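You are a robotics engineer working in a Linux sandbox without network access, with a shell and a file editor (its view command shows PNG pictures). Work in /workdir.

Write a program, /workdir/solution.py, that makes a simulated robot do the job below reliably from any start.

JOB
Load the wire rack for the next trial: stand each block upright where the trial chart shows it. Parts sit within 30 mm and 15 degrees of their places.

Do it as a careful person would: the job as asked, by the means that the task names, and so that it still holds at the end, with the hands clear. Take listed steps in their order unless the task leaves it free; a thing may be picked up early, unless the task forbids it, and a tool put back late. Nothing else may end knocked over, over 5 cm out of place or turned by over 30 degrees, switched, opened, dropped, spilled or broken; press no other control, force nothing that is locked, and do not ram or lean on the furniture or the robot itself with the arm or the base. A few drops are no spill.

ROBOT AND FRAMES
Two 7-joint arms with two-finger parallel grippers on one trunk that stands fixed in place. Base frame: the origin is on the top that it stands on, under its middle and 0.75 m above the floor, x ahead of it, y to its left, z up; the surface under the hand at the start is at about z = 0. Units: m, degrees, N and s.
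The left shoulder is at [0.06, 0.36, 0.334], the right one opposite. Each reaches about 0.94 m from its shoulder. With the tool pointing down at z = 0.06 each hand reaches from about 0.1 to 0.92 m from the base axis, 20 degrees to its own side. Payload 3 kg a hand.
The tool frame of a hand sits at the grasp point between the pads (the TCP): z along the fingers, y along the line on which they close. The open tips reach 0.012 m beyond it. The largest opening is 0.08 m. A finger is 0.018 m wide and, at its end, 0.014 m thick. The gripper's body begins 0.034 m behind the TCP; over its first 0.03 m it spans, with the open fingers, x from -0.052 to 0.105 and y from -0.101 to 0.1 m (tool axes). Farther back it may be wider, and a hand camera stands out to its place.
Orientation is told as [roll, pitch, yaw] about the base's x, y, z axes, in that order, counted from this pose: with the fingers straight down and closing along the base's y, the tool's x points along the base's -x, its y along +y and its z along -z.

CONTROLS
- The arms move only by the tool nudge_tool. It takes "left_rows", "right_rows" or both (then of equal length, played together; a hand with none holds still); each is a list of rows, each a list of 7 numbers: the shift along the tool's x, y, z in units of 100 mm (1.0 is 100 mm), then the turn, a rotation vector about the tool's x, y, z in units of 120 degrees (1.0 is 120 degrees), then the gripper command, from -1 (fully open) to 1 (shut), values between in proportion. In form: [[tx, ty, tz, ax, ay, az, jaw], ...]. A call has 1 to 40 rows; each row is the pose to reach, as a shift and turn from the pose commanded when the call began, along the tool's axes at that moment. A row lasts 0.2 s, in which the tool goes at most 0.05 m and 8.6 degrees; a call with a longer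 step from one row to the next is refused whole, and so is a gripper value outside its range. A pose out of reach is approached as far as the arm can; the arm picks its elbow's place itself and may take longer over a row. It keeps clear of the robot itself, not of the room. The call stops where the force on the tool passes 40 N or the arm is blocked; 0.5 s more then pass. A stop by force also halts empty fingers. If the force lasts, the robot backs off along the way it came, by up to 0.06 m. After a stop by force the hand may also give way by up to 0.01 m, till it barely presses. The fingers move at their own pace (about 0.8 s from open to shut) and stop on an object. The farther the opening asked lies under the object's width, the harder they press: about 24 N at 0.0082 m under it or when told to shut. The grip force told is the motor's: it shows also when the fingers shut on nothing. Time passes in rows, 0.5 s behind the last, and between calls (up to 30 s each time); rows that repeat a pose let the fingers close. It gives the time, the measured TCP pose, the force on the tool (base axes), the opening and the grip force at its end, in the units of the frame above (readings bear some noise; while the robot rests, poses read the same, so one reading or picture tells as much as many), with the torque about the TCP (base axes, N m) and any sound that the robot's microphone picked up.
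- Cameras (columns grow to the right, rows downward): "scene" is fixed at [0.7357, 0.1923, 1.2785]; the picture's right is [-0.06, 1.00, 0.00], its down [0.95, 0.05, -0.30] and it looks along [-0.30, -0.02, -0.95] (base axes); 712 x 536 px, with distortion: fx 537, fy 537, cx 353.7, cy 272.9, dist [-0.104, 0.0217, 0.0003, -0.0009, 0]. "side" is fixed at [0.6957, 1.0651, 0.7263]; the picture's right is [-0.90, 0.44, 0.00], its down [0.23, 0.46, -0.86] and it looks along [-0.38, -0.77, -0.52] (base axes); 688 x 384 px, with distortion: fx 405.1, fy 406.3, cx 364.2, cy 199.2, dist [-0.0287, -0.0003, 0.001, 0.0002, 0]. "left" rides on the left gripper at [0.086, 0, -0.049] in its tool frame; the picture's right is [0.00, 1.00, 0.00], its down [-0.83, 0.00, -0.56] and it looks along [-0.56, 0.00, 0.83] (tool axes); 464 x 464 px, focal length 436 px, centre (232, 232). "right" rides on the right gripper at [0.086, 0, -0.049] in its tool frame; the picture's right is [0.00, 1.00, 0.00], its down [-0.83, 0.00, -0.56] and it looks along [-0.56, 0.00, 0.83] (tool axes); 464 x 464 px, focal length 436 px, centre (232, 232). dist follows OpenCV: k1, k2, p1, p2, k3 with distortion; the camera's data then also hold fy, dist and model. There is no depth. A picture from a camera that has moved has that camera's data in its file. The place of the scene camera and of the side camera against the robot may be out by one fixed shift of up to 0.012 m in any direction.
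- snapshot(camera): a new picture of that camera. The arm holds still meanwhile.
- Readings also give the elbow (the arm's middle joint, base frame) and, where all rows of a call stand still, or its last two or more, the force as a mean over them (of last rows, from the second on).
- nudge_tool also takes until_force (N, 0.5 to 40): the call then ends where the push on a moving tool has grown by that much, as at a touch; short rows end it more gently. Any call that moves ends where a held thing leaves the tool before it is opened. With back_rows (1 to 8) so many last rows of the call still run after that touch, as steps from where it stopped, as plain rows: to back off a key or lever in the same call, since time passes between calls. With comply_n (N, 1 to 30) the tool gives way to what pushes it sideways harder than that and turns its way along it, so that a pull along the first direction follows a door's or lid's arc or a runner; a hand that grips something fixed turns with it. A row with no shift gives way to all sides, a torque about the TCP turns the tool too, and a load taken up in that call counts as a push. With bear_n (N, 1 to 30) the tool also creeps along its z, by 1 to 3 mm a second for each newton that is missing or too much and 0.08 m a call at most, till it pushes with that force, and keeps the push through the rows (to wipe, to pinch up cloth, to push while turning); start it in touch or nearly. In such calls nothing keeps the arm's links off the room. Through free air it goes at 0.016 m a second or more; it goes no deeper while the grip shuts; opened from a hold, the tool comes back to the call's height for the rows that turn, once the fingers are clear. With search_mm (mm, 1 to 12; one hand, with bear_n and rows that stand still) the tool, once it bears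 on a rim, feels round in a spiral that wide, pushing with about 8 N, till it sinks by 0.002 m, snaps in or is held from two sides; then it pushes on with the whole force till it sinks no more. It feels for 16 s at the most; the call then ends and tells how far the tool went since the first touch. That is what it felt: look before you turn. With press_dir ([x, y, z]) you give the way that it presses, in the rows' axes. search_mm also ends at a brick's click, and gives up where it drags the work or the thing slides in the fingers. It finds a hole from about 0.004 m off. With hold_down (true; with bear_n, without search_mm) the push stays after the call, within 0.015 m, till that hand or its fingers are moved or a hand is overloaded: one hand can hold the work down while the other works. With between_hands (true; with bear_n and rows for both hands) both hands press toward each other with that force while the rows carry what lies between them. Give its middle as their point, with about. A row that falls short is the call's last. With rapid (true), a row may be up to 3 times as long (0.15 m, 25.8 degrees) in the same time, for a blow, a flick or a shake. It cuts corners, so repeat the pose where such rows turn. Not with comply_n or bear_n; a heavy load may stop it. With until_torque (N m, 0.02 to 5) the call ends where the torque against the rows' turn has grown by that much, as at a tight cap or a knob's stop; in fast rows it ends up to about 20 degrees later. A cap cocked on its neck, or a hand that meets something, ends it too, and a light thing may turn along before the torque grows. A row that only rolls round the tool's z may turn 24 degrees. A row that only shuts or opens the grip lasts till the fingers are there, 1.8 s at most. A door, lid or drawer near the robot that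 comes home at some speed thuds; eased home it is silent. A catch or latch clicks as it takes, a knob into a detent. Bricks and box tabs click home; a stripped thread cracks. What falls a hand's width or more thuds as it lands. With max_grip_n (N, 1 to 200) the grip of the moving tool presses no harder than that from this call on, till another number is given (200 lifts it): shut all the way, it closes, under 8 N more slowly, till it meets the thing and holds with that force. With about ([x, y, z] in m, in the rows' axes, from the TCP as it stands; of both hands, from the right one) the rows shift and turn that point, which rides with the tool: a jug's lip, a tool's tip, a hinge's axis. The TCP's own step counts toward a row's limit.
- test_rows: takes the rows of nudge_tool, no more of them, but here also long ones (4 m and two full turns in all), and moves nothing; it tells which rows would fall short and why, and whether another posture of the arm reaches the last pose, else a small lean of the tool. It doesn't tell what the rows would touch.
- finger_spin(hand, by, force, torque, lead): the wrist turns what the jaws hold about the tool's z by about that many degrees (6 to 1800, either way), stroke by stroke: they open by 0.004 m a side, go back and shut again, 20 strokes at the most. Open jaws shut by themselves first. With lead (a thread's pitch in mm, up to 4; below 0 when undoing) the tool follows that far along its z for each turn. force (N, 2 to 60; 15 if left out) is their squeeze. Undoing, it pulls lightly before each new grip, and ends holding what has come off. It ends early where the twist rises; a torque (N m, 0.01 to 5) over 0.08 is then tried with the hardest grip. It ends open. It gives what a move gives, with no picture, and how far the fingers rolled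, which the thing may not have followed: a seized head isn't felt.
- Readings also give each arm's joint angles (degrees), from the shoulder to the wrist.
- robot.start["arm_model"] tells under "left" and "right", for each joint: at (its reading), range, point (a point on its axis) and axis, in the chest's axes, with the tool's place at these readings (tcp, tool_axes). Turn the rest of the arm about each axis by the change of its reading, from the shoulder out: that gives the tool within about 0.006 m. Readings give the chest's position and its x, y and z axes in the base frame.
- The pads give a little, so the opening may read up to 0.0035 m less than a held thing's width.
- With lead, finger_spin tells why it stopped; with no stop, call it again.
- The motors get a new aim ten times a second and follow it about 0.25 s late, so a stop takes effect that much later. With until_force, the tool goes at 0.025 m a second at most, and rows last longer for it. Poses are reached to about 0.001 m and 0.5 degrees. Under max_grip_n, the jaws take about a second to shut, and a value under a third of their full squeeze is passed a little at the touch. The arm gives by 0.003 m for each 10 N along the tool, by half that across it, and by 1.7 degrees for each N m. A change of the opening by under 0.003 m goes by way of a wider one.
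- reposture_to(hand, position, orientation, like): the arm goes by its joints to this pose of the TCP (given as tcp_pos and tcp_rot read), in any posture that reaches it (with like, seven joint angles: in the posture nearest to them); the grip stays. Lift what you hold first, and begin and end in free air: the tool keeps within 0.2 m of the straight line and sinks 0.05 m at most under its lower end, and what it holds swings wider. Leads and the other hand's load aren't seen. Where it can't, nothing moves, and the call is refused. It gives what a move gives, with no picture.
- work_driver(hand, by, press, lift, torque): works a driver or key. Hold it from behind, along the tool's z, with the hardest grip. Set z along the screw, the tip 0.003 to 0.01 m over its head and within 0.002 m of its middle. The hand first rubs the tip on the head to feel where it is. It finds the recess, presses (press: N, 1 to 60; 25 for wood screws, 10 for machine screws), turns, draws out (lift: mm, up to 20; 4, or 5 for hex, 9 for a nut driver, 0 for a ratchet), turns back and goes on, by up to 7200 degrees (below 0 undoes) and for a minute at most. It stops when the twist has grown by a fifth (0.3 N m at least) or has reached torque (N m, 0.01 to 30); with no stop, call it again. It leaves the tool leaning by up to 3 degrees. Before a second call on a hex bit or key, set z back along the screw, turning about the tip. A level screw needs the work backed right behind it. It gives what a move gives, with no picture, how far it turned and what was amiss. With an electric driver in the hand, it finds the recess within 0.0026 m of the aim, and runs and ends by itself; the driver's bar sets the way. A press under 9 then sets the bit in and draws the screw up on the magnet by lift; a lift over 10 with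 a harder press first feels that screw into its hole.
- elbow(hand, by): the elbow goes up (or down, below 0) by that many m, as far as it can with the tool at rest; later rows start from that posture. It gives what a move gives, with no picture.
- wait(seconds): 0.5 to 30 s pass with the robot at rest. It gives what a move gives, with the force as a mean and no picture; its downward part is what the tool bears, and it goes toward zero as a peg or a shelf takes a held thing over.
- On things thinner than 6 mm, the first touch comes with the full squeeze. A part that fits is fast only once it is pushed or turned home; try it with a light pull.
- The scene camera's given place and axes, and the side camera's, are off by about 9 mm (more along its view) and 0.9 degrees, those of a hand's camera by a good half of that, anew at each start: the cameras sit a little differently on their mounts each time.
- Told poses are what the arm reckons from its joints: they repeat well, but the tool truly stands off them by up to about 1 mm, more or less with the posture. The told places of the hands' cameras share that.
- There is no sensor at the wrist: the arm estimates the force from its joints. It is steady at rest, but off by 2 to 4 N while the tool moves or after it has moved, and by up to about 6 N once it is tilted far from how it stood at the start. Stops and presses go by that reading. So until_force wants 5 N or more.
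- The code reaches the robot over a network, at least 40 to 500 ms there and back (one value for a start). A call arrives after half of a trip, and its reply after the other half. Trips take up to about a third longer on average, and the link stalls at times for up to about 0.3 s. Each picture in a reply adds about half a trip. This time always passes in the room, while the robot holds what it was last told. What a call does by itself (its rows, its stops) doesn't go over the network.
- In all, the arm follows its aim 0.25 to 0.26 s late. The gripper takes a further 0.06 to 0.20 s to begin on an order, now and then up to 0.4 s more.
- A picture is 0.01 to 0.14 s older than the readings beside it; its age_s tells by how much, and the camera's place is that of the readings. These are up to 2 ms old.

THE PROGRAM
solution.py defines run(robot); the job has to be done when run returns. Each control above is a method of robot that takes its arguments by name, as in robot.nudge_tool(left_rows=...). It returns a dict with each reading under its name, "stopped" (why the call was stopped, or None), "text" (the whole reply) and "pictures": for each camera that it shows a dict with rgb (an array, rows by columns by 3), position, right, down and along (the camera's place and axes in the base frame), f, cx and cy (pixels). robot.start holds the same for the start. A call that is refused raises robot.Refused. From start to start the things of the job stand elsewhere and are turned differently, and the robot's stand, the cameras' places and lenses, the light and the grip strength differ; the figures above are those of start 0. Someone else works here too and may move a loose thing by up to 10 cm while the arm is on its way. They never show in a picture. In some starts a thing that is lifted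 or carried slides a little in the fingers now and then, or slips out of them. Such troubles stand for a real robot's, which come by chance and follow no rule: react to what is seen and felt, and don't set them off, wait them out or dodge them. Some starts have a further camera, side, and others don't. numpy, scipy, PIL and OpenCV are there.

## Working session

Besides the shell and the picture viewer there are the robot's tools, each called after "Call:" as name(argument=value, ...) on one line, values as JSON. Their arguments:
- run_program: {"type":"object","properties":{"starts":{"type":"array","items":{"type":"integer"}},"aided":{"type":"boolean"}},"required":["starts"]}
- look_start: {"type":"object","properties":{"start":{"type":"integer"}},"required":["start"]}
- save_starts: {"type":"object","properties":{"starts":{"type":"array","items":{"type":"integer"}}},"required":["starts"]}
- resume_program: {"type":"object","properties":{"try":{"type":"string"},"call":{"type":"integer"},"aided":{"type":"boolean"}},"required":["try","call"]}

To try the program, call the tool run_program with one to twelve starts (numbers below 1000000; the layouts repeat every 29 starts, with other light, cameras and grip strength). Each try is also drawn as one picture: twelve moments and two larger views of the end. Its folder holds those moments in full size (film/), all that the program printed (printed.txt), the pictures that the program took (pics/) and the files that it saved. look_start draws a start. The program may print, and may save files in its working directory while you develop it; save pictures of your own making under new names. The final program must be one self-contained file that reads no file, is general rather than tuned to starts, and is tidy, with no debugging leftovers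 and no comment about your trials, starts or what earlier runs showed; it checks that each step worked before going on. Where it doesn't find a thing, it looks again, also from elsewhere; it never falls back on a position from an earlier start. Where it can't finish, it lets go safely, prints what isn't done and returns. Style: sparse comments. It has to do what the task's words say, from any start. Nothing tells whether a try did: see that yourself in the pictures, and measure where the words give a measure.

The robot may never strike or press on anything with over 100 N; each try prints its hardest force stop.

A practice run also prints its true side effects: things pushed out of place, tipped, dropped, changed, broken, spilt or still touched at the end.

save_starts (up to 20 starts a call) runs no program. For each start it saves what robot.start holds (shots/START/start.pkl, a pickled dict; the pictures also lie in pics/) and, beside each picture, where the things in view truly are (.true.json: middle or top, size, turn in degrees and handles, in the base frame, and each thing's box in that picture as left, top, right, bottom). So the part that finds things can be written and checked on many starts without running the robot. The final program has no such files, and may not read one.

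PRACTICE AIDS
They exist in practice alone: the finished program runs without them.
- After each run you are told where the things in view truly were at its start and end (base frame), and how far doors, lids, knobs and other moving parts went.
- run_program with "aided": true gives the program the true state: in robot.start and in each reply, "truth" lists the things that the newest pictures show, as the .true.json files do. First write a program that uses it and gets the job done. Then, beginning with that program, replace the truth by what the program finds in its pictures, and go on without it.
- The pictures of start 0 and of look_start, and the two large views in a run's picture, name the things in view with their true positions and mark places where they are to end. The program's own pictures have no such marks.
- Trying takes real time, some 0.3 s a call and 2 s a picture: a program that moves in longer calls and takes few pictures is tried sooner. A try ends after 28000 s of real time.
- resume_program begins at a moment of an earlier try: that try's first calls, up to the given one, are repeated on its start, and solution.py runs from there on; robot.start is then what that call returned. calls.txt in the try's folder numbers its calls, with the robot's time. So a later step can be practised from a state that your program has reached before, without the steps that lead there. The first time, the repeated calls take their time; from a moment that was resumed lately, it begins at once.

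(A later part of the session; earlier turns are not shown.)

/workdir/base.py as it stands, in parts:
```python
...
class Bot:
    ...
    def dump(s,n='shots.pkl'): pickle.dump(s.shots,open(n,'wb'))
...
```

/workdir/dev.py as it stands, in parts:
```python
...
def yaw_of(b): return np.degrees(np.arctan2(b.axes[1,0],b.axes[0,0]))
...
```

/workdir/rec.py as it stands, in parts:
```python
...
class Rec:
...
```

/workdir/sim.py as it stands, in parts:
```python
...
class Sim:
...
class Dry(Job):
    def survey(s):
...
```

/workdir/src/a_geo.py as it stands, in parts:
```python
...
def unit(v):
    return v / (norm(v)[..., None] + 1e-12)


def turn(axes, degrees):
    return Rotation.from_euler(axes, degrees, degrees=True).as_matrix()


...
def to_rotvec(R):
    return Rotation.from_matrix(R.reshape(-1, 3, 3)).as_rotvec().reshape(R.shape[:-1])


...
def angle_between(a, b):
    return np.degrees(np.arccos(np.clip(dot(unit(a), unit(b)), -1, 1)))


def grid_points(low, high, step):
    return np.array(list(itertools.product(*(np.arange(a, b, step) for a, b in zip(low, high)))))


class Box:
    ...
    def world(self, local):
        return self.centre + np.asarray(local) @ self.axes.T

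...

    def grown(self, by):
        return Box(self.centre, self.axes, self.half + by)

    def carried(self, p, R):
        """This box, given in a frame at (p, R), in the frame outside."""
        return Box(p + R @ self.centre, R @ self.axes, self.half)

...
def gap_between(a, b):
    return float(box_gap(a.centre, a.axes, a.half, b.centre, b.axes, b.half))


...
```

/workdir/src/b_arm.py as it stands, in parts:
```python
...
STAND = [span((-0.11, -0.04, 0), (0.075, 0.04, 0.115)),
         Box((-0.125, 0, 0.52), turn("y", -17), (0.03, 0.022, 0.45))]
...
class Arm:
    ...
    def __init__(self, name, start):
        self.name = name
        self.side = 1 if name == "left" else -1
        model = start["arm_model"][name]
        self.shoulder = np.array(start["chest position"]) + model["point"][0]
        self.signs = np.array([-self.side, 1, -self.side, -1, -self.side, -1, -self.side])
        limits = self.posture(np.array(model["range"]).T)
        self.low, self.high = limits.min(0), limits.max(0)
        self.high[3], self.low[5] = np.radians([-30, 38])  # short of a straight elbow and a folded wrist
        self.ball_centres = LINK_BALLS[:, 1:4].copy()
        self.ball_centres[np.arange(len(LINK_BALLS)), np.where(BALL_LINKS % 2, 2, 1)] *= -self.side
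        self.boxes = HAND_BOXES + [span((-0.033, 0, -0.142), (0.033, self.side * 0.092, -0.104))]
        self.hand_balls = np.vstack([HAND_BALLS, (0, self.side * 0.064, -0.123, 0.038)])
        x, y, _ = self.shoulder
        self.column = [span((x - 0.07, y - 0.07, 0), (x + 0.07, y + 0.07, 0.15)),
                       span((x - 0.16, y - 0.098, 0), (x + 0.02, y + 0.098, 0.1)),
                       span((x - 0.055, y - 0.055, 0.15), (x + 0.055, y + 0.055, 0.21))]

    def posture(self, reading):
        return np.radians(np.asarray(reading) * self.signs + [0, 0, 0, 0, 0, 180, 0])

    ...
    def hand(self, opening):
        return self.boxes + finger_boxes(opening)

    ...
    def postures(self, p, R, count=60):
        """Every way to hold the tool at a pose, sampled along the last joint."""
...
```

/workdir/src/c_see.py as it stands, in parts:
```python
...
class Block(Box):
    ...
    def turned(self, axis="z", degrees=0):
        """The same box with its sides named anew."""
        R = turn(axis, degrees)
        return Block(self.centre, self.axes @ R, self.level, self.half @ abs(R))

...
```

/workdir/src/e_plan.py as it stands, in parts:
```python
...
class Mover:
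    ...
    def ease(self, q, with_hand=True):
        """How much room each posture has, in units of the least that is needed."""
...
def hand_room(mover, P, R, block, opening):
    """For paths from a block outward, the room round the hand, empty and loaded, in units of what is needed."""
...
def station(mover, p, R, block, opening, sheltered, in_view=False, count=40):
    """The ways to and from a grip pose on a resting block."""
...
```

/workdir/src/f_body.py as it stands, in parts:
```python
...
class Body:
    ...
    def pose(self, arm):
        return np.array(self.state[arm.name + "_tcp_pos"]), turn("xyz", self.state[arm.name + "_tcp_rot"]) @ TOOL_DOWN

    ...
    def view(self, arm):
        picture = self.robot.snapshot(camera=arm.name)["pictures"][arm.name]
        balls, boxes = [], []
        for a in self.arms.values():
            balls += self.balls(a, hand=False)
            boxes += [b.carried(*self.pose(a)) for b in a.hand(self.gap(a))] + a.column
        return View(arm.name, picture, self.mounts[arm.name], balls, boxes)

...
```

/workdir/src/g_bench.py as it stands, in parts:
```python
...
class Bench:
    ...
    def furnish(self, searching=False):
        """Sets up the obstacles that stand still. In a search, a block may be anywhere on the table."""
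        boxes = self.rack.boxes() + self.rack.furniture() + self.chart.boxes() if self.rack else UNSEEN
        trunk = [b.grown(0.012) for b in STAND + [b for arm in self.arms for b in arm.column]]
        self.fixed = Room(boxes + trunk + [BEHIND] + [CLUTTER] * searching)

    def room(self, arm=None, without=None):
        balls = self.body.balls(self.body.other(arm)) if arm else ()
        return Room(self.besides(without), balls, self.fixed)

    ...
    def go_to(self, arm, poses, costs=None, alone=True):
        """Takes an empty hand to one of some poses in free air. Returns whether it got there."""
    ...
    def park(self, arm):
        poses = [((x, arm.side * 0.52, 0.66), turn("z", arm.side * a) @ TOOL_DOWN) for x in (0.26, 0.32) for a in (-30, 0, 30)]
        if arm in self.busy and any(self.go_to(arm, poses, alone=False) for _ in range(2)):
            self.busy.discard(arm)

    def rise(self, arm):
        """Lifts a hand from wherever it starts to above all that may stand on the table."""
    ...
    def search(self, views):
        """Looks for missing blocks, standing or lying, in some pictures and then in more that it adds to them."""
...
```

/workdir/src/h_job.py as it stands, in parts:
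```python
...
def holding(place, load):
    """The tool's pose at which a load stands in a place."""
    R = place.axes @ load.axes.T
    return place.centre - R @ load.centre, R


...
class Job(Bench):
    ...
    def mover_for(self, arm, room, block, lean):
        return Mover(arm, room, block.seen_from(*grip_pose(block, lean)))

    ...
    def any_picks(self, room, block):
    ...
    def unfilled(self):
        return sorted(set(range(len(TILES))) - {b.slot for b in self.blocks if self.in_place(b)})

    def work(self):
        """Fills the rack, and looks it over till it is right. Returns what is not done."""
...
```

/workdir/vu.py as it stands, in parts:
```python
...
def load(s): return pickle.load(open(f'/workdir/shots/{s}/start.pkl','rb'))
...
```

```bash
cd /workdir; cat s1.txt | tail -1; cat > t35.py <<'E'
from sim import *
# blocks that cannot be moved at the start, with all others gone to their slots
for n in map(int,sys.argv[1:]):
    r=Sim(n); j=Dry(r); j.n=n; j.survey(); out=[]
    all_=list(j.blocks)
    for b in all_:
        j.blocks=[b]; room=j.room(without=b)
        if not j.any_picks(room,b): out.append((b.slot,b.centre[:2].round(3),round(yaw_of(b))))
    print(n,round(j.rack.centre[1],2),out,flush=True)
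E
export OMP_NUM_THREADS=1; (python t35.py $(seq 0 14) > s1.txt 2>&1 &) ; python t35.py $(seq 15 28) > s2.txt 2>&1; sleep 5; cat s1.txt s2.txt
```

```text
2 0.05 12 12 cpu 111 t 719 7l57! 0l0 1r25 5l61 11r61 10r57 4l53 8l57 2r50* 2l0 3l0* 3l25 6l57 9r0* 9l61 R []
0 0.2 [(11, array([ 0.114, -0.051]), -88)]
1 0.1 [(4, array([ 0.153, -0.254]), -146)]
2 0.05 []
3 0.0 [(2, array([ 0.152, -0.261]), 32)]
4 0.2 [(5, array([0.048, 0.498]), 180)]
5 0.3 []
6 0.0 []
7 0.0 []
8 0.1 []
9 0.0 []
10 0.2 []
11 0.4 []
12 0.1 []
13 0.05 []
14 0.4 [(11, array([0.163, 0.466]), 150)]
3 0.0 11 12 cpu 132 t 512 7r57! 0r25 3l25 4r61 8r53 11r57 10r53 6r57 1r25* 1r0 5l61 9l57 R R R R []
15 0.2 [(0, array([0.116, 0.047]), 37), (5, array([0.153, 0.448]), 53)]
16 0.0 [(8, array([ 0.173, -0.279]), -151)]
17 0.4 []
18 0.2 []
19 0.0 [(9, array([0.159, 0.259]), -155)]
20 0.0 []
21 0.15 [(5, array([0.104, 0.495]), 87)]
22 0.1 []
23 0.0 []
24 0.2 [(10, array([0.165, 0.268]), 160)]
25 0.1 []
26 0.0 []
27 0.05 []
28 0.1 [(5, array([0.15 , 0.452]), -62)]
```

```bash
cd /workdir; cat > solution.py <<'E'
import sys
sys.path.insert(0,'/workdir')
from rec import *
def run(robot):
    b=Body(robot); out=[]
    for name,centre,phis in (('left',(0.06,-0.36),(0,30,60,90)),('left',(0.06,0.36),(-90,-60,-30,0,45,90)),('left',(0,0),(-45,0,45,80))):
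        arm=b.arms[name]; p0,R0=b.pose(arm)
        for phi in phis:
            u=turn('z',phi)[:,0]
            for z in (0.03,0.08,0.16):
              for yaw,lean in ((0,0),(90,0),(180,0),(180,30),(90,30),(90,-30)):
                a=(phi+yaw+90)%180-90 if yaw==90 and not lean else (phi+yaw+180)%360-180
                if abs(a)>125: continue
                R=turn('z',a)@turn('y',-lean)@TOOL_DOWN; c=np.r_[centre,0]
                P=[c*0.3+np.array([0.35,0,0.35]),c+0.3*u+0.3*UP,c+0.28*u+z*UP,c+0.05*u+z*UP]
                rows=[[*((p-p0)@R0*10).tolist(),*(np.degrees(to_rotvec(R0.T@R))/120).tolist(),-0.9] for p in P]
                try: t=robot.test_rows(**{name+'_rows':rows})['text']
                except robot.Refused as e: t='REF '+str(e)
                out.append((name,centre,phi,z,yaw,lean,P,R,t))
    pickle.dump(out,open('probe.pkl','wb'))
E
```

```text
(no output)
```

Call:
run_program(starts=[0])

```text
start 0: the program ran to its end; ended at 84 s after 168 calls; force stops 0; side effects: none; picture: runs/011_start0/film.png
truly, at the start (base frame, m): block middle [0.359, 0.031, 0.052], turned 130.0 degrees; block middle [0.333, 0.304, 0.052], turned 18.0 degrees; block middle [0.227, -0.211, 0.052], turned -79.0 degrees; block middle [0.562, 0.55, 0.052], turned 70.0 degrees; block middle [0.315, -0.181, 0.05], turned 170.0 degrees; block middle [0.218, 0.591, 0.054], turned -35.0 degrees; block middle [0.335, 0.404, 0.053], turned -92.0 degrees; block middle [0.519, 0.35, 0.265], turned 8.0 degrees; block middle [0.257, -0.087, 0.052], turned -36.0 degrees; block middle [0.408, 0.57, 0.05], turned -74.0 degrees; block middle [0.188, 0.442, 0.051], turned 43.0 degrees; block middle [0.114, -0.051, 0.052], turned -88.0 degrees;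 wire basket rack middle [0.523, 0.201, 0.24], turned 1.0 degrees
truly, at the end (base frame, m): block middle [0.359, 0.031, 0.052], turned 130.0 degrees; block middle [0.333, 0.304, 0.052], turned 18.0 degrees; block middle [0.227, -0.211, 0.052], turned -79.0 degrees; block middle [0.562, 0.55, 0.052], turned 70.0 degrees; block middle [0.315, -0.181, 0.05], turned 170.0 degrees; block middle [0.218, 0.591, 0.054], turned -35.0 degrees; block middle [0.335, 0.404, 0.053], turned -92.0 degrees; block middle [0.519, 0.35, 0.265], turned 8.0 degrees; block middle [0.257, -0.087, 0.052], turned -36.0 degrees; block middle [0.408, 0.57, 0.05], turned -74.0 degrees; block middle [0.188, 0.442, 0.051], turned 43.0 degrees; block middle [0.114, -0.051, 0.052], turned -88.0 degrees; wire basket rack middle [0.523, 0.201, 0.24], turned 1.0 degrees
```

```bash
cd /workdir; cat > t36.py <<'E'
from rec import *
import re
O=pickle.load(open('runs/011_start0/probe.pkl','rb')); b=Body(Fake); A=b.arms['left']
print(O[0][-1][:400])
solid={(0.06,-0.36):b.arms['right'].column,(0.06,0.36):A.column,(0,0):STAND}
for name,centre,phi,z,yaw,lean,P,R,t in O:
    m=re.search(r'short: row ([\d, ]+) \(row (\d): (.*?); short by ([\d.]+) m and ([\d.]+)',t)
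    if not m or m[2]!='4' or 'body' not in m[3]: continue
    p=P[3]+float(m[4])*unit(P[2]-P[3]); H=[h.carried(p,R) for h in A.hand(0.076)]
    G=np.array([[gap_between(h,c) for c in solid[centre]] for h in H]); i,k=np.unravel_index(G.argmin(),G.shape)
    pts=np.vstack([h.world(grid_points((-1,-1,-1),(1.01,1.01,1.01),0.25)*h.half) for h in H]); rad=np.hypot(*(pts[:,:2]-centre).T); j=rad.argmin()
    print(centre[1],phi,z,yaw,lean,'|',f'{G.min()*1000:.0f} part {i} solid {k} r {rad[j]*1000:.0f} z {pts[j,2]*1000:.0f}',m[5])
E
python t36.py | awk '{printf "%s%s", $0, (NR%3? "   ;   ":"\n")}'
```

```text
left hand would fall short: row 1, 2, 3, 4 (row 1: the arm would meet the other arm; short by 0.308 m and 0.0 degrees; no clear posture reaches the last pose from here)   ;   0.36 -30 0.03 90 -30 | 60 part 0 solid 0 r 152 z 79 0.0   ;   0.36 -30 0.08 90 -30 | 74 part 0 solid 0 r 168 z 129 0.0
0.36 -30 0.16 90 -30 | 86 part 0 solid 0 r 163 z 209 0.0   ;   0.36 0 0.03 90 -30 | 30 part 0 solid 0 r 100 z 79 0.0   ;   
```

```bash
cd /workdir; python - <<'E'
s=open('solution.py').read()
s=s.replace("b=Body(robot); out=[]","j=Job(robot); b=j.body; out=[]\n    for a in j.arms: j.rise(a)\n    for a in j.arms[::-1]: j.park(a)\n    j.go_to(j.arms[1],[((0.1,-0.7,0.7),turn('z',-60)@TOOL_DOWN)],alone=False); j.go_to(j.arms[0],[((0.33,0.2,0.55),TOOL_DOWN)],alone=False)")
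s=s.replace("c*0.3+np.array([0.35,0,0.35])","c*0.3+np.array([0.42,0.1,0.35])")
open('solution.py','w').write(s)
E
```

```text
(no output)
```

Call:
run_program(starts=[0])

```text
start 0: the program ran to its end; ended at 100 s after 174 calls; force stops 0; side effects: none; picture: runs/012_start0/film.png
truly, at the start (base frame, m): block middle [0.359, 0.031, 0.052], turned 130.0 degrees; block middle [0.333, 0.304, 0.052], turned 18.0 degrees; block middle [0.227, -0.211, 0.052], turned -79.0 degrees; block middle [0.562, 0.55, 0.052], turned 70.0 degrees; block middle [0.315, -0.181, 0.05], turned 170.0 degrees; block middle [0.218, 0.591, 0.054], turned -35.0 degrees; block middle [0.335, 0.404, 0.053], turned -92.0 degrees; block middle [0.519, 0.35, 0.265], turned 8.0 degrees; block middle [0.257, -0.087, 0.052], turned -36.0 degrees; block middle [0.408, 0.57, 0.05], turned -74.0 degrees; block middle [0.188, 0.442, 0.051], turned 43.0 degrees; block middle [0.114, -0.051, 0.052], turned -88.0 degrees; wire basket rack middle [0.523, 0.201, 0.24], turned 1.0 degrees
truly, at the end (base frame, m): block middle [0.359, 0.031, 0.052], turned 130.0 degrees; block middle [0.333, 0.304, 0.052], turned 18.0 degrees; block middle [0.227, -0.211, 0.052], turned -79.0 degrees; block middle [0.562, 0.55, 0.052], turned 70.0 degrees; block middle [0.315, -0.181, 0.05], turned 170.0 degrees; block middle [0.218, 0.591, 0.054], turned -35.0 degrees; block middle [0.335, 0.404, 0.053], turned -92.0 degrees; block middle [0.519, 0.35, 0.265], turned 8.0 degrees; block middle [0.257, -0.087, 0.052], turned -36.0 degrees; block middle [0.408, 0.57, 0.05], turned -74.0 degrees; block middle [0.188, 0.442, 0.051], turned 43.0 degrees; block middle [0.114, -0.051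, 0.052], turned -88.0 degrees; wire basket rack middle [0.523, 0.201, 0.24], turned 1.0 degrees
```

```bash
cd /workdir; sed -i 's/011_start0/012_start0/; s/^print(O\[0\].*$//' t36.py; python t36.py | awk '{printf "%s%s", $0, (NR%3? "   ;   ":"\n")}'
```

```text
-0.36 0 0.03 0 0 | 36 part 3 solid 0 r 106 z 108 0.0   ;   -0.36 0 0.03 90 0 | 36 part 0 solid 0 r 106 z 134 0.0   ;   -0.36 0 0.08 0 0 | 35 part 3 solid 0 r 105 z 158 0.0
-0.36 0 0.08 90 0 | 34 part 0 solid 0 r 104 z 184 0.0   ;   -0.36 30 0.03 0 0 | 17 part 3 solid 0 r 109 z 108 0.0   ;   -0.36 30 0.03 90 0 | 15 part 0 solid 0 r 110 z 134 0.0
-0.36 30 0.08 0 0 | 16 part 3 solid 0 r 108 z 158 0.0   ;   -0.36 30 0.08 90 0 | 12 part 0 solid 0 r 107 z 184 0.0   ;   -0.36 60 0.03 0 0 | 21 part 3 solid 0 r 114 z 108 0.0
-0.36 60 0.03 90 0 | 15 part 0 solid 0 r 110 z 134 0.0   ;   -0.36 60 0.03 180 0 | 14 part 1 solid 0 r 107 z 118 0.0   ;   -0.36 60 0.08 0 0 | 16 part 3 solid 0 r 109 z 158 0.0
-0.36 60 0.08 90 0 | 14 part 0 solid 0 r 109 z 184 0.0   ;   -0.36 60 0.08 180 0 | 14 part 1 solid 0 r 107 z 168 0.0   ;   -0.36 60 0.08 180 30 | 16 part 1 solid 0 r 109 z 147 0.0
0.36 -60 0.03 0 0 | 14 part 3 solid 0 r 106 z 108 0.0   ;   0.36 -60 0.03 90 0 | 8 part 0 solid 0 r 103 z 134 0.0   ;   0.36 -60 0.03 90 30 | 8 part 0 solid 1 r 103 z 79 0.0
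0.36 -60 0.03 90 -30 | 7 part 0 solid 0 r 103 z 79 0.0   ;   0.36 -30 0.03 0 0 | 16 part 3 solid 0 r 108 z 108 0.0   ;   0.36 -30 0.03 90 0 | 9 part 0 solid 0 r 104 z 134 0.0
0.36 -30 0.03 90 30 | 8 part 0 solid 0 r 103 z 79 0.0   ;   0.36 -30 0.03 90 -30 | 18 part 0 solid 0 r 103 z 79 0.0   ;   0.36 -30 0.16 90 -30 | 62 part 0 solid 2 r 137 z 209 0.0
0.36 0 0.03 0 0 | 35 part 3 solid 0 r 105 z 108 0.0   ;   0.36 0 0.03 90 0 | 36 part 0 solid 0 r 106 z 134 0.0   ;   0.36 0 0.03 90 30 | 31 part 0 solid 0 r 101 z 79 0.0
0.36 0 0.03 90 -30 | 30 part 0 solid 0 r 100 z 79 0.0   ;   0.36 0 0.16 90 0 | 103 part 0 solid 0 r 173 z 264 0.0   ;   0.36 0 0.16 90 30 | 82 part 0 solid 0 r 152 z 209 0.0
0.36 45 0.03 0 0 | 2 part 3 solid 0 r 101 z 108 0.0   ;   0.36 45 0.03 90 0 | 1 part 0 solid 0 r 100 z 134 0.0   ;   0.36 90 0.08 180 30 | 60 part 5 solid 1 r 150 z 147 0.0
0.36 90 0.16 0 0 | 98 part 3 solid 1 r 168 z 238 0.0   ;   0.36 90 0.16 90 0 | 94 part 0 solid 1 r 173 z 264 0.0   ;   0.36 90 0.16 180 0 | 129 part 1 solid 1 r 227 z 248 0.0
0.36 90 0.16 180 30 | 67 part 8 solid 1 r 130 z 227 0.0   ;   0 -45 0.03 0 0 | -28 part 3 solid 0 r 33 z 108 0.0   ;   0 -45 0.03 90 -30 | -50 part 0 solid 0 r 31 z 79 0.0
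0 -45 0.08 0 0 | -22 part 3 solid 1 r 14 z 158 0.0   ;   0 -45 0.08 90 -30 | -23 part 10 solid 0 r 9 z 129 0.0   ;   0 -45 0.16 0 0 | -6 part 3 solid 1 r 13 z 238 0.0
0 -45 0.16 90 0 | 30 part 0 solid 1 r 51 z 264 0.0   ;   0 -45 0.16 90 -30 | -19 part 0 solid 1 r 6 z 209 0.0   ;   0 0 0.03 0 0 | -43 part 3 solid 0 r 32 z 108 0.0
0 0 0.03 90 0 | -40 part 0 solid 0 r 35 z 134 0.0   ;   0 0 0.03 90 -30 | -43 part 0 solid 0 r 32 z 79 0.0   ;   0 0 0.08 0 0 | -16 part 3 solid 1 r 13 z 158 0.0
0 0 0.08 90 0 | -18 part 6 solid 0 r 15 z 184 0.0   ;   0 0 0.08 90 -30 | -23 part 10 solid 0 r 12 z 129 0.0   ;   0 0 0.16 0 0 | 7 part 3 solid 1 r 12 z 238 0.0
0 0 0.16 90 0 | -10 part 0 solid 1 r 4 z 264 0.0   ;   0 0 0.16 90 -30 | -13 part 0 solid 1 r 6 z 209 0.0   ;   
```

```bash
cd /workdir; python - <<'E'
def sub(path,old,new,n=1):
    s=open(path).read(); assert s.count(old)>=1,(path,old); open(path,'w').write(s.replace(old,new) if n==0 else s.replace(old,new,n))
sub('src/a_geo.py','''    def grown(self, by):
        return Box(self.centre, self.axes, self.half + by)

''','')
sub('src/b_arm.py','''(x + 0.055, y + 0.055, 0.21))]
''','''(x + 0.055, y + 0.055, 0.21))]
        # the cylinder round the column that the robot's own control keeps the hands out of
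        self.keep_out = [Box((x, y, 0.105), turn("z", a), (0.102, 0.0273, 0.105)) for a in range(0, 180, 30)]
''')
sub('src/g_bench.py','''        trunk = [b.grown(0.012) for b in STAND + [b for arm in self.arms for b in arm.column]]
''','''        trunk = STAND + [b for arm in self.arms for b in arm.column[1:2] + arm.keep_out]
''')
E
export OMP_NUM_THREADS=1; (python t35.py $(seq 0 14) > s1.txt 2>&1 &) ; python t35.py $(seq 15 28) > s2.txt 2>&1; sleep 5; cat s1.txt s2.txt | grep array
```

```text
3 0.0 [(2, array([ 0.152, -0.261]), 32)]
15 0.2 [(5, array([0.153, 0.448]), 53)]
28 0.1 [(5, array([0.15 , 0.452]), -62)]
```

```bash
cd /workdir; cat > t37.py <<'E'
from sim import *
for n,k in ((3,2),(15,5),(28,5),(0,11),(4,5),(21,5)):
    r=Sim(n); j=Dry(r); j.n=n; j.survey(); b=j.blocks[k]; j.blocks=[b]; room=j.room(without=b); print('==',n)
    for arm in j.arms:
        for face in range(4):
            row=''
            for lean in range(-75,76,5):
                m=j.mover_for(arm,room,b,lean); p,R=holding(b.turned('z',90*face),m.load)
                if hand_room(m,p[None,None],R[None,None],b,0.067)[0]<1: row+='.'
                elif not len(arm.postures(p,R)): row+='k'
                elif not (m.ease(arm.postures(p,R),False)>1.05).any(): row+='e'
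                elif station(m,p,R,b,0.067,False,True): row+='#'
                elif station(m,p,R,b,0.067,False,False): row+='+'
                else: row+='p'
            if set(row)!={'.'}: print(arm.name[0],face,row[:15],row[15],row[16:])
E
python t37.py
```

```text
== 3
l 0 ppppp.......... . ...............
l 2 ............... . ....pppppppp...
r 0 ppppp.......... . ...............
r 2 ............... . ....ekeepppp...
== 15
l 0 pppp........... . ...............
l 2 ............... . .....keepppp...
r 0 kkkk........... . ...............
r 2 ............... . .....kkkkkkk...
== 28
l 1 pppp........... . ...............
l 3 ............... . .....keepppp...
r 1 kkkk........... . ...............
r 3 ............... . .....kkkkkkk...
== 0
l 0 eeeeeee#ppppp.. . ...............
l 1 ############### . ...............
l 2 ............... . ..p#####eeee...
l 3 .............## # ############...
r 0 eeeeeeeeepppp.. . ...............
r 1 ############### . ...............
r 2 ............... . ..ppppeeeeee...
r 3 .............## # ############...
== 4
l 1 ............... . ...ekeee####...
l 3 #ppp#p......... . ...............
r 1 ............... . ...kkkkkkkkk...
r 3 kkkkkk......... . ...............
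== 21
l 0 eepppp......... . ...............
l 2 ............... . ...ekeee####...
r 0 kkkkkk......... . ...............
r 2 ............... . ...kkkkkkkkk...
```

```bash
cd /workdir; cat > sub.py <<'E'
def sub(path,old,new,n=1):
    path='/workdir/src/'+[f for f in __import__('os').listdir('/workdir/src') if f.startswith(path)][0]
    s=open(path).read(); assert s.count(old)>=1,(path,old); open(path,'w').write(s.replace(old,new) if n==0 else s.replace(old,new,n))
E
python - <<'E'
from sub import sub
sub('b_','''        # the cylinder round the column that the robot's own control keeps the hands out of
        self.keep_out = [Box(''','''        self.keep_out = [KeepOut(''')
sub('b_','''class Arm:''','''class KeepOut(Box):
    """Part of the cylinder round an arm's column that the robot's own control keeps the hands out of."""


class Arm:''')
sub('e_','isinstance(b, Block) and gap_between(b, block) < 0.012','isinstance(b, (Block, KeepOut)) and gap_between(b, block) < 0.012')
sub('e_','if sheltered and lean < 0:','if lean < -10:')
E
python t37.py
```

```text
== 3
l 0 #####.......... . ...............
l 2 ............... . ....########...
r 0 #####.......... . ...............
r 2 ............... . ....ekee####...
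== 15
l 0 ####........... . ...............
l 2 ............... . .....kee####...
r 0 kkkk........... . ...............
r 2 ............... . .....kkkkkkk...
== 28
l 1 ####........... . ...............
l 3 ............... . .....kee####...
r 1 kkkk........... . ...............
r 3 ............... . .....kkkkkkk...
== 0
l 0 eeeeeee####+p.. . ...............
l 1 ############### . ...............
l 2 ............... . ..p#####eeee...
l 3 .............## # ############...
r 0 eeeeeeeeepppp.. . ...............
r 1 ############### . ...............
r 2 ............... . ..ppppeeeeee...
r 3 .............## # ############...
== 4
l 1 ............... . ...ekeee####...
l 3 ######......... . ...............
r 1 ............... . ...kkkkkkkkk...
r 3 kkkkkk......... . ...............
== 21
l 0 ee####......... . ...............
l 2 ............... . ...ekeee####...
r 0 kkkkkk......... . ...............
r 2 ............... . ...kkkkkkkkk...
```

```bash
cd /workdir; ls runs/012_start0 runs/008_start0; python - <<'E'
from sub import sub
sub('h_','(0, 25, -25, 57, 61, -50)','(0, 25, -25, 57, 48, -60)')
E
cat > harness.py <<'E'
import sys,os,time
sys.path.insert(0,'/workdir')
from rec import *
class J(Job):
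    def log(s,*a): print(s.body.robot.n,f"t{s.body.state['time_s']:.0f}",*a,file=s.body.robot.log)
    def dev(s,tag,arm,*a):
        if tag=='down': s.log('  down',round(a[0]*1000,1),s.body.gap(arm))
        else: s.dev_hand=tag; s.body.view(arm); s.dev_hand=None
    def carry_out(s,p,d,*a):
        s.log(f"== {p.block.slot}{p.arm.name[0]} lean {angle_between(p.load.axes[:,2],-UP):.0f}{'' if d.place.level is not TABLE else ' staging'} price {p.price} from {p.block.centre.round(3)} cpu {time.process_time():.0f}"); super().carry_out(p,d,*a)
    def review(s,*a):
        s.log('review',*a); super().review(*a); s.log(' reviewed',len(s.blocks),s.unfilled(),s.rack.place.round(3))
    def refit(s,b,views):
        r=super().refit(b,views)
        if r is None: s.log('  gone',b.slot,b.centre.round(3))
        return r
def run(robot):
    r=Rec(robot); j=J(r); r.job=j; import dev
    dev.print=lambda *a:j.log('  !!',*a)
    try:
        u=j.work()
        for a in j.arms: j.park(a)
        print('undone',j.unfilled(),'moves',sum(j.moves.values()),'mishaps',sum(j.mishaps.values()),f'cpu {time.process_time():.0f}')
    except Exception: j.log(traceback.format_exc()); print('EXC')
E
cp harness.py solution.py; export OMP_NUM_THREADS=1; timeout 500 python sim.py 15
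```

```text
runs/008_start0:
calls.txt
film
film.png
log.txt
pics
printed.txt
solution.py
views.pkl

runs/012_start0:
calls.txt
film
film.png
pics
printed.txt
probe.pkl
solution.py
The block for place 1 of the middle shelf: no way found
15 0.2 12 12 cpu 88 t 828 7l61! 2l0 4l57 R 4r57 11r57 5l57 6r25* 6r57 1r25* 1l0 10r53 8r57 9l57 0r0* 0l0 3l25* 3l0 R []
```

Call:
run_program(starts=[13,44,59,61], aided=true)

```text
start 13: the program ran to its end; ended at 1455 s after 655 calls; force stops 0; side effects: none; picture: runs/013_start13/film.png
truly, at the start (base frame, m): block middle [0.206, 0.115, 0.052], turned -53.0 degrees; block middle [0.197, 0.272, 0.052], turned 112.0 degrees; block middle [0.208, -0.209, 0.052], turned 174.0 degrees; block middle [0.559, 0.387, 0.052], turned 93.0 degrees; block middle [0.253, -0.353, 0.05], turned 103.0 degrees; block middle [0.239, 0.454, 0.054], turned -134.0 degrees; block middle [0.371, 0.175, 0.053], turned -111.0 degrees; block middle [0.469, 0.028, 0.268], turned -37.0 degrees; block middle [0.363, -0.061, 0.052], turned 154.0 degrees; block middle [0.361, 0.263, 0.05], turned -167.0 degrees; block middle [0.339, 0.074, 0.051], turned -165.0 degrees; block middle [0.345, -0.178, 0.052], turned 19.0 degrees; wire basket rack middle [0.523, 0.051, 0.24], turned 1.0 degrees; table monitor screen middle [0.762, 0.107, 0.329], turned to 0.1 degrees (shut -12.0, open 4.0); depth camera head middle [0.359, 0.806, 0.536], turned to 0.3 degrees (shut -27.0, open 10.0); depth camera middle [0.359, 0.814, 0.475], turned -1.0 degrees
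truly, at the end (base frame, m): block middle [0.533, 0.202, 0.469], turned 91.0 degrees; block middle [0.532, 0.101, 0.469], turned 1.0 degrees; block middle [0.535, 0.002, 0.469], turned -89.0 degrees; block middle [0.537, -0.099, 0.469], turned 0.0 degrees; block middle [0.521, 0.193, 0.261], turned -84.0 degrees; block middle [0.523, 0.098, 0.264], turned 1.0 degrees; block middle [0.519, 0.002, 0.264], turned 90.0 degrees; block middle [0.526, -0.09, 0.265], turned -92.0 degrees; block middle [0.505, 0.195, 0.058], turned 98.0 degrees; block middle [0.505, 0.101, 0.056], turned 90.0 degrees; block middle [0.508, 0.004, 0.057], turned 2.0 degrees; block middle [0.51, -0.09, 0.058], turned 84.0 degrees; depth camera head middle [0.359, 0.806, 0.536], turned to 0.3 degrees (shut -27.0, open 10.0); depth camera middle [0.359, 0.814, 0.475], turned -1.0 degrees
truly, parts that move: table monitor screen turns from -12 (shut) to 4 (open) degrees: 0.1 at the start, 0.1 to 0.1 on the way, 0.1 at the end; depth camera head turns from -27 (shut) to 10 (open) degrees: 0.3 at the start, 0.3 to 0.3 on the way, 0.3 at the end; back monitor screen turns from -12 (shut) to 4 (open) degrees: 0 at the start, 0 to 0 on the way, 0 at the end; table monitor power key slides from 0 (shut) to 2 (open) mm: -0 at the start, -0 to -0 on the way, -0 at the end
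undone [] moves 22 mishaps 2 cpu 272

start 44: the program ran to its end; ended at 2035 s after 814 calls; force stops 0; side effects: none; picture: runs/013_start44/film.png
truly, at the start (base frame, m): block middle [0.116, 0.047, 0.052], turned 37.0 degrees; block middle [0.242, 0.353, 0.052], turned 177.0 degrees; block middle [0.306, -0.158, 0.052], turned 50.0 degrees; block middle [0.498, 0.52, 0.052], turned 90.0 degrees; block middle [0.313, -0.022, 0.05], turned -177.0 degrees; block middle [0.153, 0.448, 0.054], turned 53.0 degrees; block middle [0.35, 0.365, 0.053], turned 7.0 degrees; block middle [0.519, 0.35, 0.265], turned 8.0 degrees; block middle [0.183, -0.093, 0.052], turned 145.0 degrees; block middle [0.263, 0.598, 0.05], turned 117.0 degrees; block middle [0.376, 0.283, 0.051], turned 31.0 degrees; block middle [0.337, 0.191, 0.052], turned -175.0 degrees; trial chart middle [0.59, -0.278, 0.124], turned -137.0 degrees; wire basket rack middle [0.523, 0.201, 0.24], turned 1.0 degrees
truly, at the end (base frame, m): block middle [0.533, 0.35, 0.469], turned -89.0 degrees; block middle [0.512, 0.107, 0.033], turned -47.0 degrees; block middle [0.533, 0.15, 0.469], turned 1.0 degrees; block middle [0.538, 0.049, 0.469], turned -90.0 degrees; block middle [0.281, -0.122, 0.05], turned -168.0 degrees; block middle [0.517, 0.248, 0.265], turned 179.0 degrees; block middle [0.276, 0.247, 0.026], turned 84.0 degrees; block middle [0.52, 0.35, 0.265], turned 8.0 degrees; block middle [0.5, 0.337, 0.058], turned -89.0 degrees; block middle [0.502, 0.247, 0.056], turned -90.0 degrees; block middle [0.388, -0.151, 0.051], turned 65.0 degrees; block middle [0.194, 0.117, 0.052], turned -43.0 degrees
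truly, parts that move: depth camera head turns from -27 (shut) to 10 (open) degrees: 0.3 at the start, 0.3 to 0.3 on the way, 0.3 at the end; table monitor screen turns from -12 (shut) to 4 (open) degrees: 0.1 at the start, 0.1 to 0.1 on the way, 0.1 at the end; back monitor screen turns from -12 (shut) to 4 (open) degrees: 0 at the start, 0 to 0 on the way, 0 at the end; table monitor power key slides from 0 (shut) to 2 (open) mm: -0 at the start, -0 to -0 on the way, -0 at the end
undone [1, 4, 6, 7, 10, 11] moves 24 mishaps 10 cpu 398

start 59: the program ran to its end; ended at 1182 s after 483 calls; force stops 0; side effects: none; picture: runs/013_start59/film.png
truly, at the start (base frame, m): block middle [0.189, -0.169, 0.052], turned -25.0 degrees; block middle [0.383, 0.25, 0.052], turned -13.0 degrees; block middle [0.254, -0.339, 0.052], turned -30.0 degrees; block middle [0.518, 0.459, 0.052], turned 39.0 degrees; block middle [0.153, -0.254, 0.05], turned -146.0 degrees; block middle [0.183, 0.43, 0.054], turned 156.0 degrees; block middle [0.136, 0.176, 0.053], turned -118.0 degrees; block middle [0.519, 0.25, 0.265], turned 8.0 degrees; block middle [0.142, -0.038, 0.052], turned -16.0 degrees; block middle [0.42, 0.433, 0.05], turned 175.0 degrees; block middle [0.292, 0.103, 0.051], turned -117.0 degrees; block middle [0.35, -0.004, 0.052], turned -162.0 degrees; wire basket rack middle [0.523, 0.101, 0.24], turned 1.0 degrees; depth camera head middle [0.359, 0.856, 0.536], turned to 0.3 degrees (shut -27.0, open 10.0); depth camera middle [0.359, 0.864, 0.475], turned -1.0 degrees
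truly, at the end (base frame, m): block middle [0.532, 0.251, 0.469], turned 91.0 degrees; block middle [0.534, 0.151, 0.469], turned 1.0 degrees; block middle [0.535, 0.051, 0.469], turned 91.0 degrees; block middle [0.537, -0.049, 0.469], turned 91.0 degrees; block middle [0.146, -0.188, 0.05], turned -122.0 degrees; block middle [0.523, 0.148, 0.264], turned -90.0 degrees; block middle [0.518, 0.053, 0.264], turned 91.0 degrees; block middle [0.519, 0.25, 0.265], turned 8.0 degrees; block middle [0.503, 0.239, 0.058], turned -90.0 degrees; block middle [0.501, 0.148, 0.056], turned -89.0 degrees; block middle [0.5, 0.053, 0.057], turned -4.0 degrees; block middle [0.5, -0.038, 0.059], turned -90.0 degrees; depth camera head middle [0.359, 0.856, 0.536], turned to 0.3 degrees (shut -27.0, open 10.0); depth camera middle [0.359, 0.864, 0.475], turned -1.0 degrees
truly, parts that move: depth camera head turns from -27 (shut) to 10 (open) degrees: 0.3 at the start, 0.3 to 0.3 on the way, 0.3 at the end; back monitor screen turns from -12 (shut) to 4 (open) degrees: 0 at the start, 0 to 0 on the way, 0 at the end; table monitor screen turns from -12 (shut) to 4 (open) degrees: 0.1 at the start, 0.1 to 0.1 on the way, 0.1 at the end; table monitor power key slides from 0 (shut) to 2 (open) mm: -0 at the start, -0 to -0 on the way, -0 at the end
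undone [3, 4, 7] moves 13 mishaps 1 cpu 174

start 61: the program ran to its end; ended at 1553 s after 624 calls; force stops 0; side effects: none; picture: runs/013_start61/film.png
truly, at the start (base frame, m): block middle [0.324, -0.053, 0.052], turned -24.0 degrees; block middle [0.312, 0.413, 0.052], turned 8.0 degrees; block middle [0.152, -0.261, 0.052], turned 32.0 degrees; block middle [0.569, 0.36, 0.052], turned 161.0 degrees; block middle [0.287, -0.397, 0.05], turned 172.0 degrees; block middle [0.196, 0.419, 0.054], turned -45.0 degrees; block middle [0.214, 0.247, 0.053], turned 121.0 degrees; block middle [0.519, 0.15, 0.265], turned 8.0 degrees; block middle [0.265, -0.284, 0.052], turned -113.0 degrees; block middle [0.436, 0.34, 0.05], turned 20.0 degrees; block middle [0.358, 0.206, 0.051], turned -17.0 degrees; block middle [0.18, -0.148, 0.052], turned -115.0 degrees; table monitor power key middle [0.735, -0.189, 0.169], slid to -0.0 (shut 0.0, open 0.002); depth camera head middle [0.359, 0.756, 0.536], turned to 0.3 degrees (shut -27.0, open 10.0); depth camera middle [0.359, 0.764, 0.475], turned -1.0 degrees; trial chart middle [0.633, -0.55, 0.124], turned -125.0 degrees
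truly, at the end (base frame, m): block middle [0.535, 0.152, 0.469], turned 1.0 degrees; block middle [0.536, 0.05, 0.469], turned -89.0 degrees; block middle [0.534, -0.049, 0.469], turned 0.0 degrees; block middle [0.535, -0.15, 0.469], turned -89.0 degrees; block middle [0.525, 0.141, 0.261], turned 6.0 degrees; block middle [0.516, 0.048, 0.265], turned 96.0 degrees; block middle [0.472, 0.293, 0.028], turned 73.0 degrees; block middle [0.542, -0.145, 0.264], turned -11.0 degrees; block middle [0.5, 0.137, 0.058], turned 90.0 degrees; block middle [0.5, 0.047, 0.056], turned 96.0 degrees; block middle [0.498, -0.051, 0.057], turned -4.0 degrees; block middle [0.5, -0.14, 0.059], turned -3.0 degrees; depth camera head middle [0.359, 0.756, 0.536], turned to 0.3 degrees (shut -27.0, open 10.0); depth camera middle [0.359, 0.764, 0.475], turned -1.0 degrees; back monitor screen middle [0.316, 0.773, 0.307], turned to 0.0 degrees (shut -12.0, open 4.0)
truly, parts that move: table monitor power key slides from 0 (shut) to 2 (open) mm: -0 at the start, -0 to -0 on the way, -0 at the end; depth camera head turns from -27 (shut) to 10 (open) degrees: 0.3 at the start, 0.3 to 0.3 on the way, 0.3 at the end; back monitor screen turns from -12 (shut) to 4 (open) degrees: 0 at the start, 0 to 0 on the way, 0 at the end; table monitor screen turns from -12 (shut) to 4 (open) degrees: 0.1 at the start, 0.1 to 0.1 on the way, 0.1 at the end
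undone [6, 7] moves 23 mishaps 3 cpu 269
```

```bash
cd /workdir; for s in 59 61; do echo "#### $s"; grep -v '  down' runs/013_start$s/log.txt | cut -c1-210; done; grep -h '  down' runs/013_start{13,59}/log.txt | awk '{printf "%s ", $4}'
```

```text
#### 59
92 nudge_tool ['travel', 'move', 'command'] {} time_s: 229.0
left_tcp_pos: [0.3206, 0.5199, 0.6605]
left_tcp_rot: [0.1, 0.1, 30.1]
left_force: [-0.8, -1.0, 0.2]
left_ft_torque: [0.25, -0.15, 0.02]
left_finger_gap: 0.0799
left_finger_force: 0.1
left_joint angles: [9.3, -37.7, -20.5, 100.0, -13.8, 115.4, 17.0]
left_elbow: [-0.066, 0.4101, 0.631]
right_tcp_pos: [0.3415, 0.114, 0.8106]
right_tcp_rot: [35.1, -21.8, -5.8]
right_force: [1.2, -0.7, -1.6]
right_ft_torque: [-0.13, -0.2, 0.37]
right_finger_gap: 0.0799
right_finger_force: 0.1
right_joint angles: [116.3, -9.1, -46.8, 67.3, -14.1, 78.7, 64.0]
right_elbow: [0.1113, -0.3281, 0.6551]
right
95 t242   gone None [0.182 0.432 0.053]
99 t248 review
153 t378  reviewed 12 [0, 1, 2, 3, 4, 5, 6, 7, 8, 9, 10, 11] [0.522 0.101 0.75 ]
153 t378 == 0l lean 0 price 0 from [ 0.188 -0.169  0.05 ] cpu 83
176 t426 == 3l lean 0 price 0 from [0.518 0.46  0.051] cpu 87
197 t480 == 1r lean 25 price 0 from [0.383 0.251 0.051] cpu 90
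218 t533 == 2l lean 0 price 0 from [ 0.253 -0.339  0.051] cpu 93
240 t581 == 5l lean 57 price 0 from [0.233 0.374 0.053] cpu 96
265 t639 == 10l lean 53 price 0 from [0.291 0.104 0.05 ] cpu 109
294 t722 == 6r lean 57 price 0 from [0.134 0.177 0.051] cpu 113
313 t770 == 11r lean 61 price 0 from [ 0.35  -0.003  0.052] cpu 118
340 nudge_tool ['travel', 'move', 'command'] {} time_s: 847.1
left_tcp_pos: [0.2602, 0.5209, 0.6603]
left_tcp_rot: [-0.2, 0.3, -0.1]
left_force: [-1.3, -0.8, -1.5]
left_ft_torque: [0.15, -0.09, 0.15]
left_finger_gap: 0.0657
left_finger_force: 0.1
left_joint angles: [-34.6, -40.4, -1.9, 104.9, -1.4, 115.7, -36.7]
left_elbow: [-0.058, 0.282, 0.6279]
right_tcp_pos: [0.3449, -0.5129, 0.7183]
right_tcp_rot: [-34.3, 27.8, 36.6]
right_force: [-1.2, 1.0, 1.3]
right_ft_torque: [0.03, 0.06, 0.28]
right_finger_gap: 0.0706
right_finger_force: 0.0
right_joint angles: [-28.0, -40.9, 13.0, 108.3, -31.8, 94.7, -69.9]
right_elbow: [-0.06, -0.2751, 0.626]
ri
341 t850 == 9l lean 57 price 0 from [0.42  0.437 0.049] cpu 126
365 t913 == 4l lean 25 staging price 0 from [ 0.152 -0.254  0.049] cpu 130
384 t957 == 8l lean 0 staging price 0 from [ 0.14  -0.037  0.051] cpu 133
404 t998 review
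414 t1016  reviewed 12 [4, 7, 8] [0.522 0.102 0.375]
415 t1025 == 8r lean 57 price 0 from [0.158 0.008 0.051] cpu 142
437 t1080 review
447 t1103  reviewed 12 [4, 7] [0.522 0.102 0.5  ]
447 t1103 review
455 t1118  reviewed 12 [2, 4, 7] [0.522 0.102 0.375]
455 t1118 == 2l lean 0 price 0.5 from [0.508 0.045 0.468] cpu 158
458 t1129   gone 2 [0.508 0.045 0.468]
459 t1131   !! The block for place 3 of the top shelf: it is not where it was
460 t1132 review [array([0.5076, 0.0455, 0.05  ])]
474 t1159  reviewed 12 [4, 7] [0.522 0.102 0.625]
474 t1159 review
482 t1174  reviewed 12 [3, 4, 7] [0.522 0.101 0.75 ]
#### 61
106 t245 == 7l lean 61 price 1.5 from [0.52  0.15  0.265] cpu 51
116 t275 == 7r lean 61 price 1 from [0.503 0.145 0.265] cpu 54
123 t289 == 7r lean 61 price 3 from [0.508 0.148 0.264] cpu 58
127 t296 == 7r lean 61 price 1.5 from [0.519 0.149 0.266] cpu 61
131 t303 == 7r lean 61 price 1.5 from [0.518 0.148 0.266] cpu 63
148 t344 == 0r lean 25 price 0 from [ 0.325 -0.055  0.05 ] cpu 67
170 t398 == 1r lean 25 price 0 from [0.312 0.413 0.052] cpu 78
193 t462 == 3l lean 25 price 0 from [0.57  0.36  0.051] cpu 81
215 t517 == 4r lean 57 price 0 from [ 0.288 -0.399  0.049] cpu 86
237 t575 == 5l lean 61 price 0 from [0.196 0.419 0.053] cpu 90
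261 t630 == 8l lean 61 price 0 from [ 0.266 -0.287  0.051] cpu 96
270 t662 == 8r lean 53 price 0 from [ 0.269 -0.287  0.051] cpu 101
290 t715 == 11r lean 57 price 0 from [ 0.18  -0.15   0.051] cpu 108
311 t772 == 11r lean 61 price 0 from [ 0.518 -0.147  0.059] cpu 111
336 t836 == 9l lean 53 price 0 from [0.437 0.34  0.05 ] cpu 117
356 t891 == 2r lean 57 staging price 0 from [ 0.152 -0.263  0.051] cpu 123
376 t940 == 2l lean 0 price 0 from [ 0.331 -0.352  0.051] cpu 128
396 t994 == 6r lean 0 staging price 0 from [0.214 0.246 0.051] cpu 132
417 nudge_tool ['travel', 'move', 'command'] {} time_s: 1044.7
left_tcp_pos: [0.3188, 0.5196, 0.6587]
left_tcp_rot: [-0.2, 0.2, 30.2]
left_force: [-0.5, -1.1, -0.3]
left_ft_torque: [0.17, -0.04, -0.07]
left_finger_gap: 0.0666
left_finger_force: 0.0
left_joint angles: [-27.0, -33.7, -2.6, 101.1, -1.3, 112.7, 0.6]
left_elbow: [-0.037, 0.3151, 0.643]
right_tcp_pos: [0.3165, -0.5196, 0.6626]
right_tcp_rot: [-0.1, 0.0, -30.3]
right_force: [0.9, -0.3, -0.4]
right_ft_torque: [-0.1, 0.26, 0.07]
right_finger_gap: 0.0636
right_finger_force: 0.0
right_joint angles: [37.1, -46.5, -29.2, 98.4, -24.8, 121.9, 32.7]
right_elbow: [-0.059, -0.5011, 0.604]
ri
417 t1045 == 6l lean 57 price 0 from [0.387 0.311 0.051] cpu 135
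426 nudge_tool ['back_out', 'move', 'command'] {} stopped in row 13 (left hand): the held thing left the tool; the commanded pose is now the measured one
428 t1069   !! The block for place 3 of the middle shelf: it has left the hand
429 t1071 review [array([0.421 , 0.3512, 0.05  ])]
448 t1112  reviewed 12 [2, 6, 10] [0.523 0.001 0.625]
448 t1112 == 2l lean 0 price 0.5 from [ 0.504 -0.055  0.469] cpu 149
453 t1126   gone 2 [ 0.504 -0.055  0.469]
454 t1127   !! The block for place 3 of the top shelf: it is not where it was
455 t1128 review [array([ 0.504 , -0.0554,  0.05  ])]
471 t1161  reviewed 12 [6, 7, 10] [0.523 0.001 0.875]
471 t1161 == 10l lean 0 staging price 0 from [0.36  0.207 0.05 ] cpu 163
492 t1213 == 10r lean 57 price 0 from [ 0.281 -0.038  0.051] cpu 169
502 nudge_tool ['take', 'move', 'command'] {'until_force': 10} stopped in row 9 (right hand): the force on the tool changed by as much as was asked; the commanded pose now lies on the row's line, as far along a
503 t1244   !! The block for place 3 of the bottom shelf: stopped in row 9 (right hand): the force on the tool changed by as much as was asked; the commanded pose now lies on the row's line, as far along as the
504 t1246 review [array([0.2756, 0.0489, 0.05  ])]
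519 t1273   gone 10 [ 0.271 -0.052  0.051]
570 t1416  reviewed 12 [6, 7, 10] [ 0.523 -0.002  1.375]
570 t1416 == 10r lean 53 price 0 from [0.208 0.003 0.05 ] cpu 235
591 t1479 review
599 t1497  reviewed 12 [6, 7] [ 0.523 -0.001  1.   ]
599 t1497 review
607 t1514  reviewed 12 [6, 7] [ 0.523 -0.     0.75 ]
607 t1514 review
615 t1530  reviewed 12 [6, 7] [ 0.523 -0.     0.625]
615 t1530 review
623 t1546  reviewed 12 [6, 7] [ 0.523 -0.001  0.75 ]
3.7 5.1 3.9 0.8 0.4 2.9 1.2 0.2 -1.2 1.2 -0.9 -0.2 1.2 0.1 0.9 0.8 -0.7 0.2 0.2 4.8 3.1 4.1 5.0 1.0 0.1 0.7 0.7 -0.6 1.2 1.7 0.7 
```

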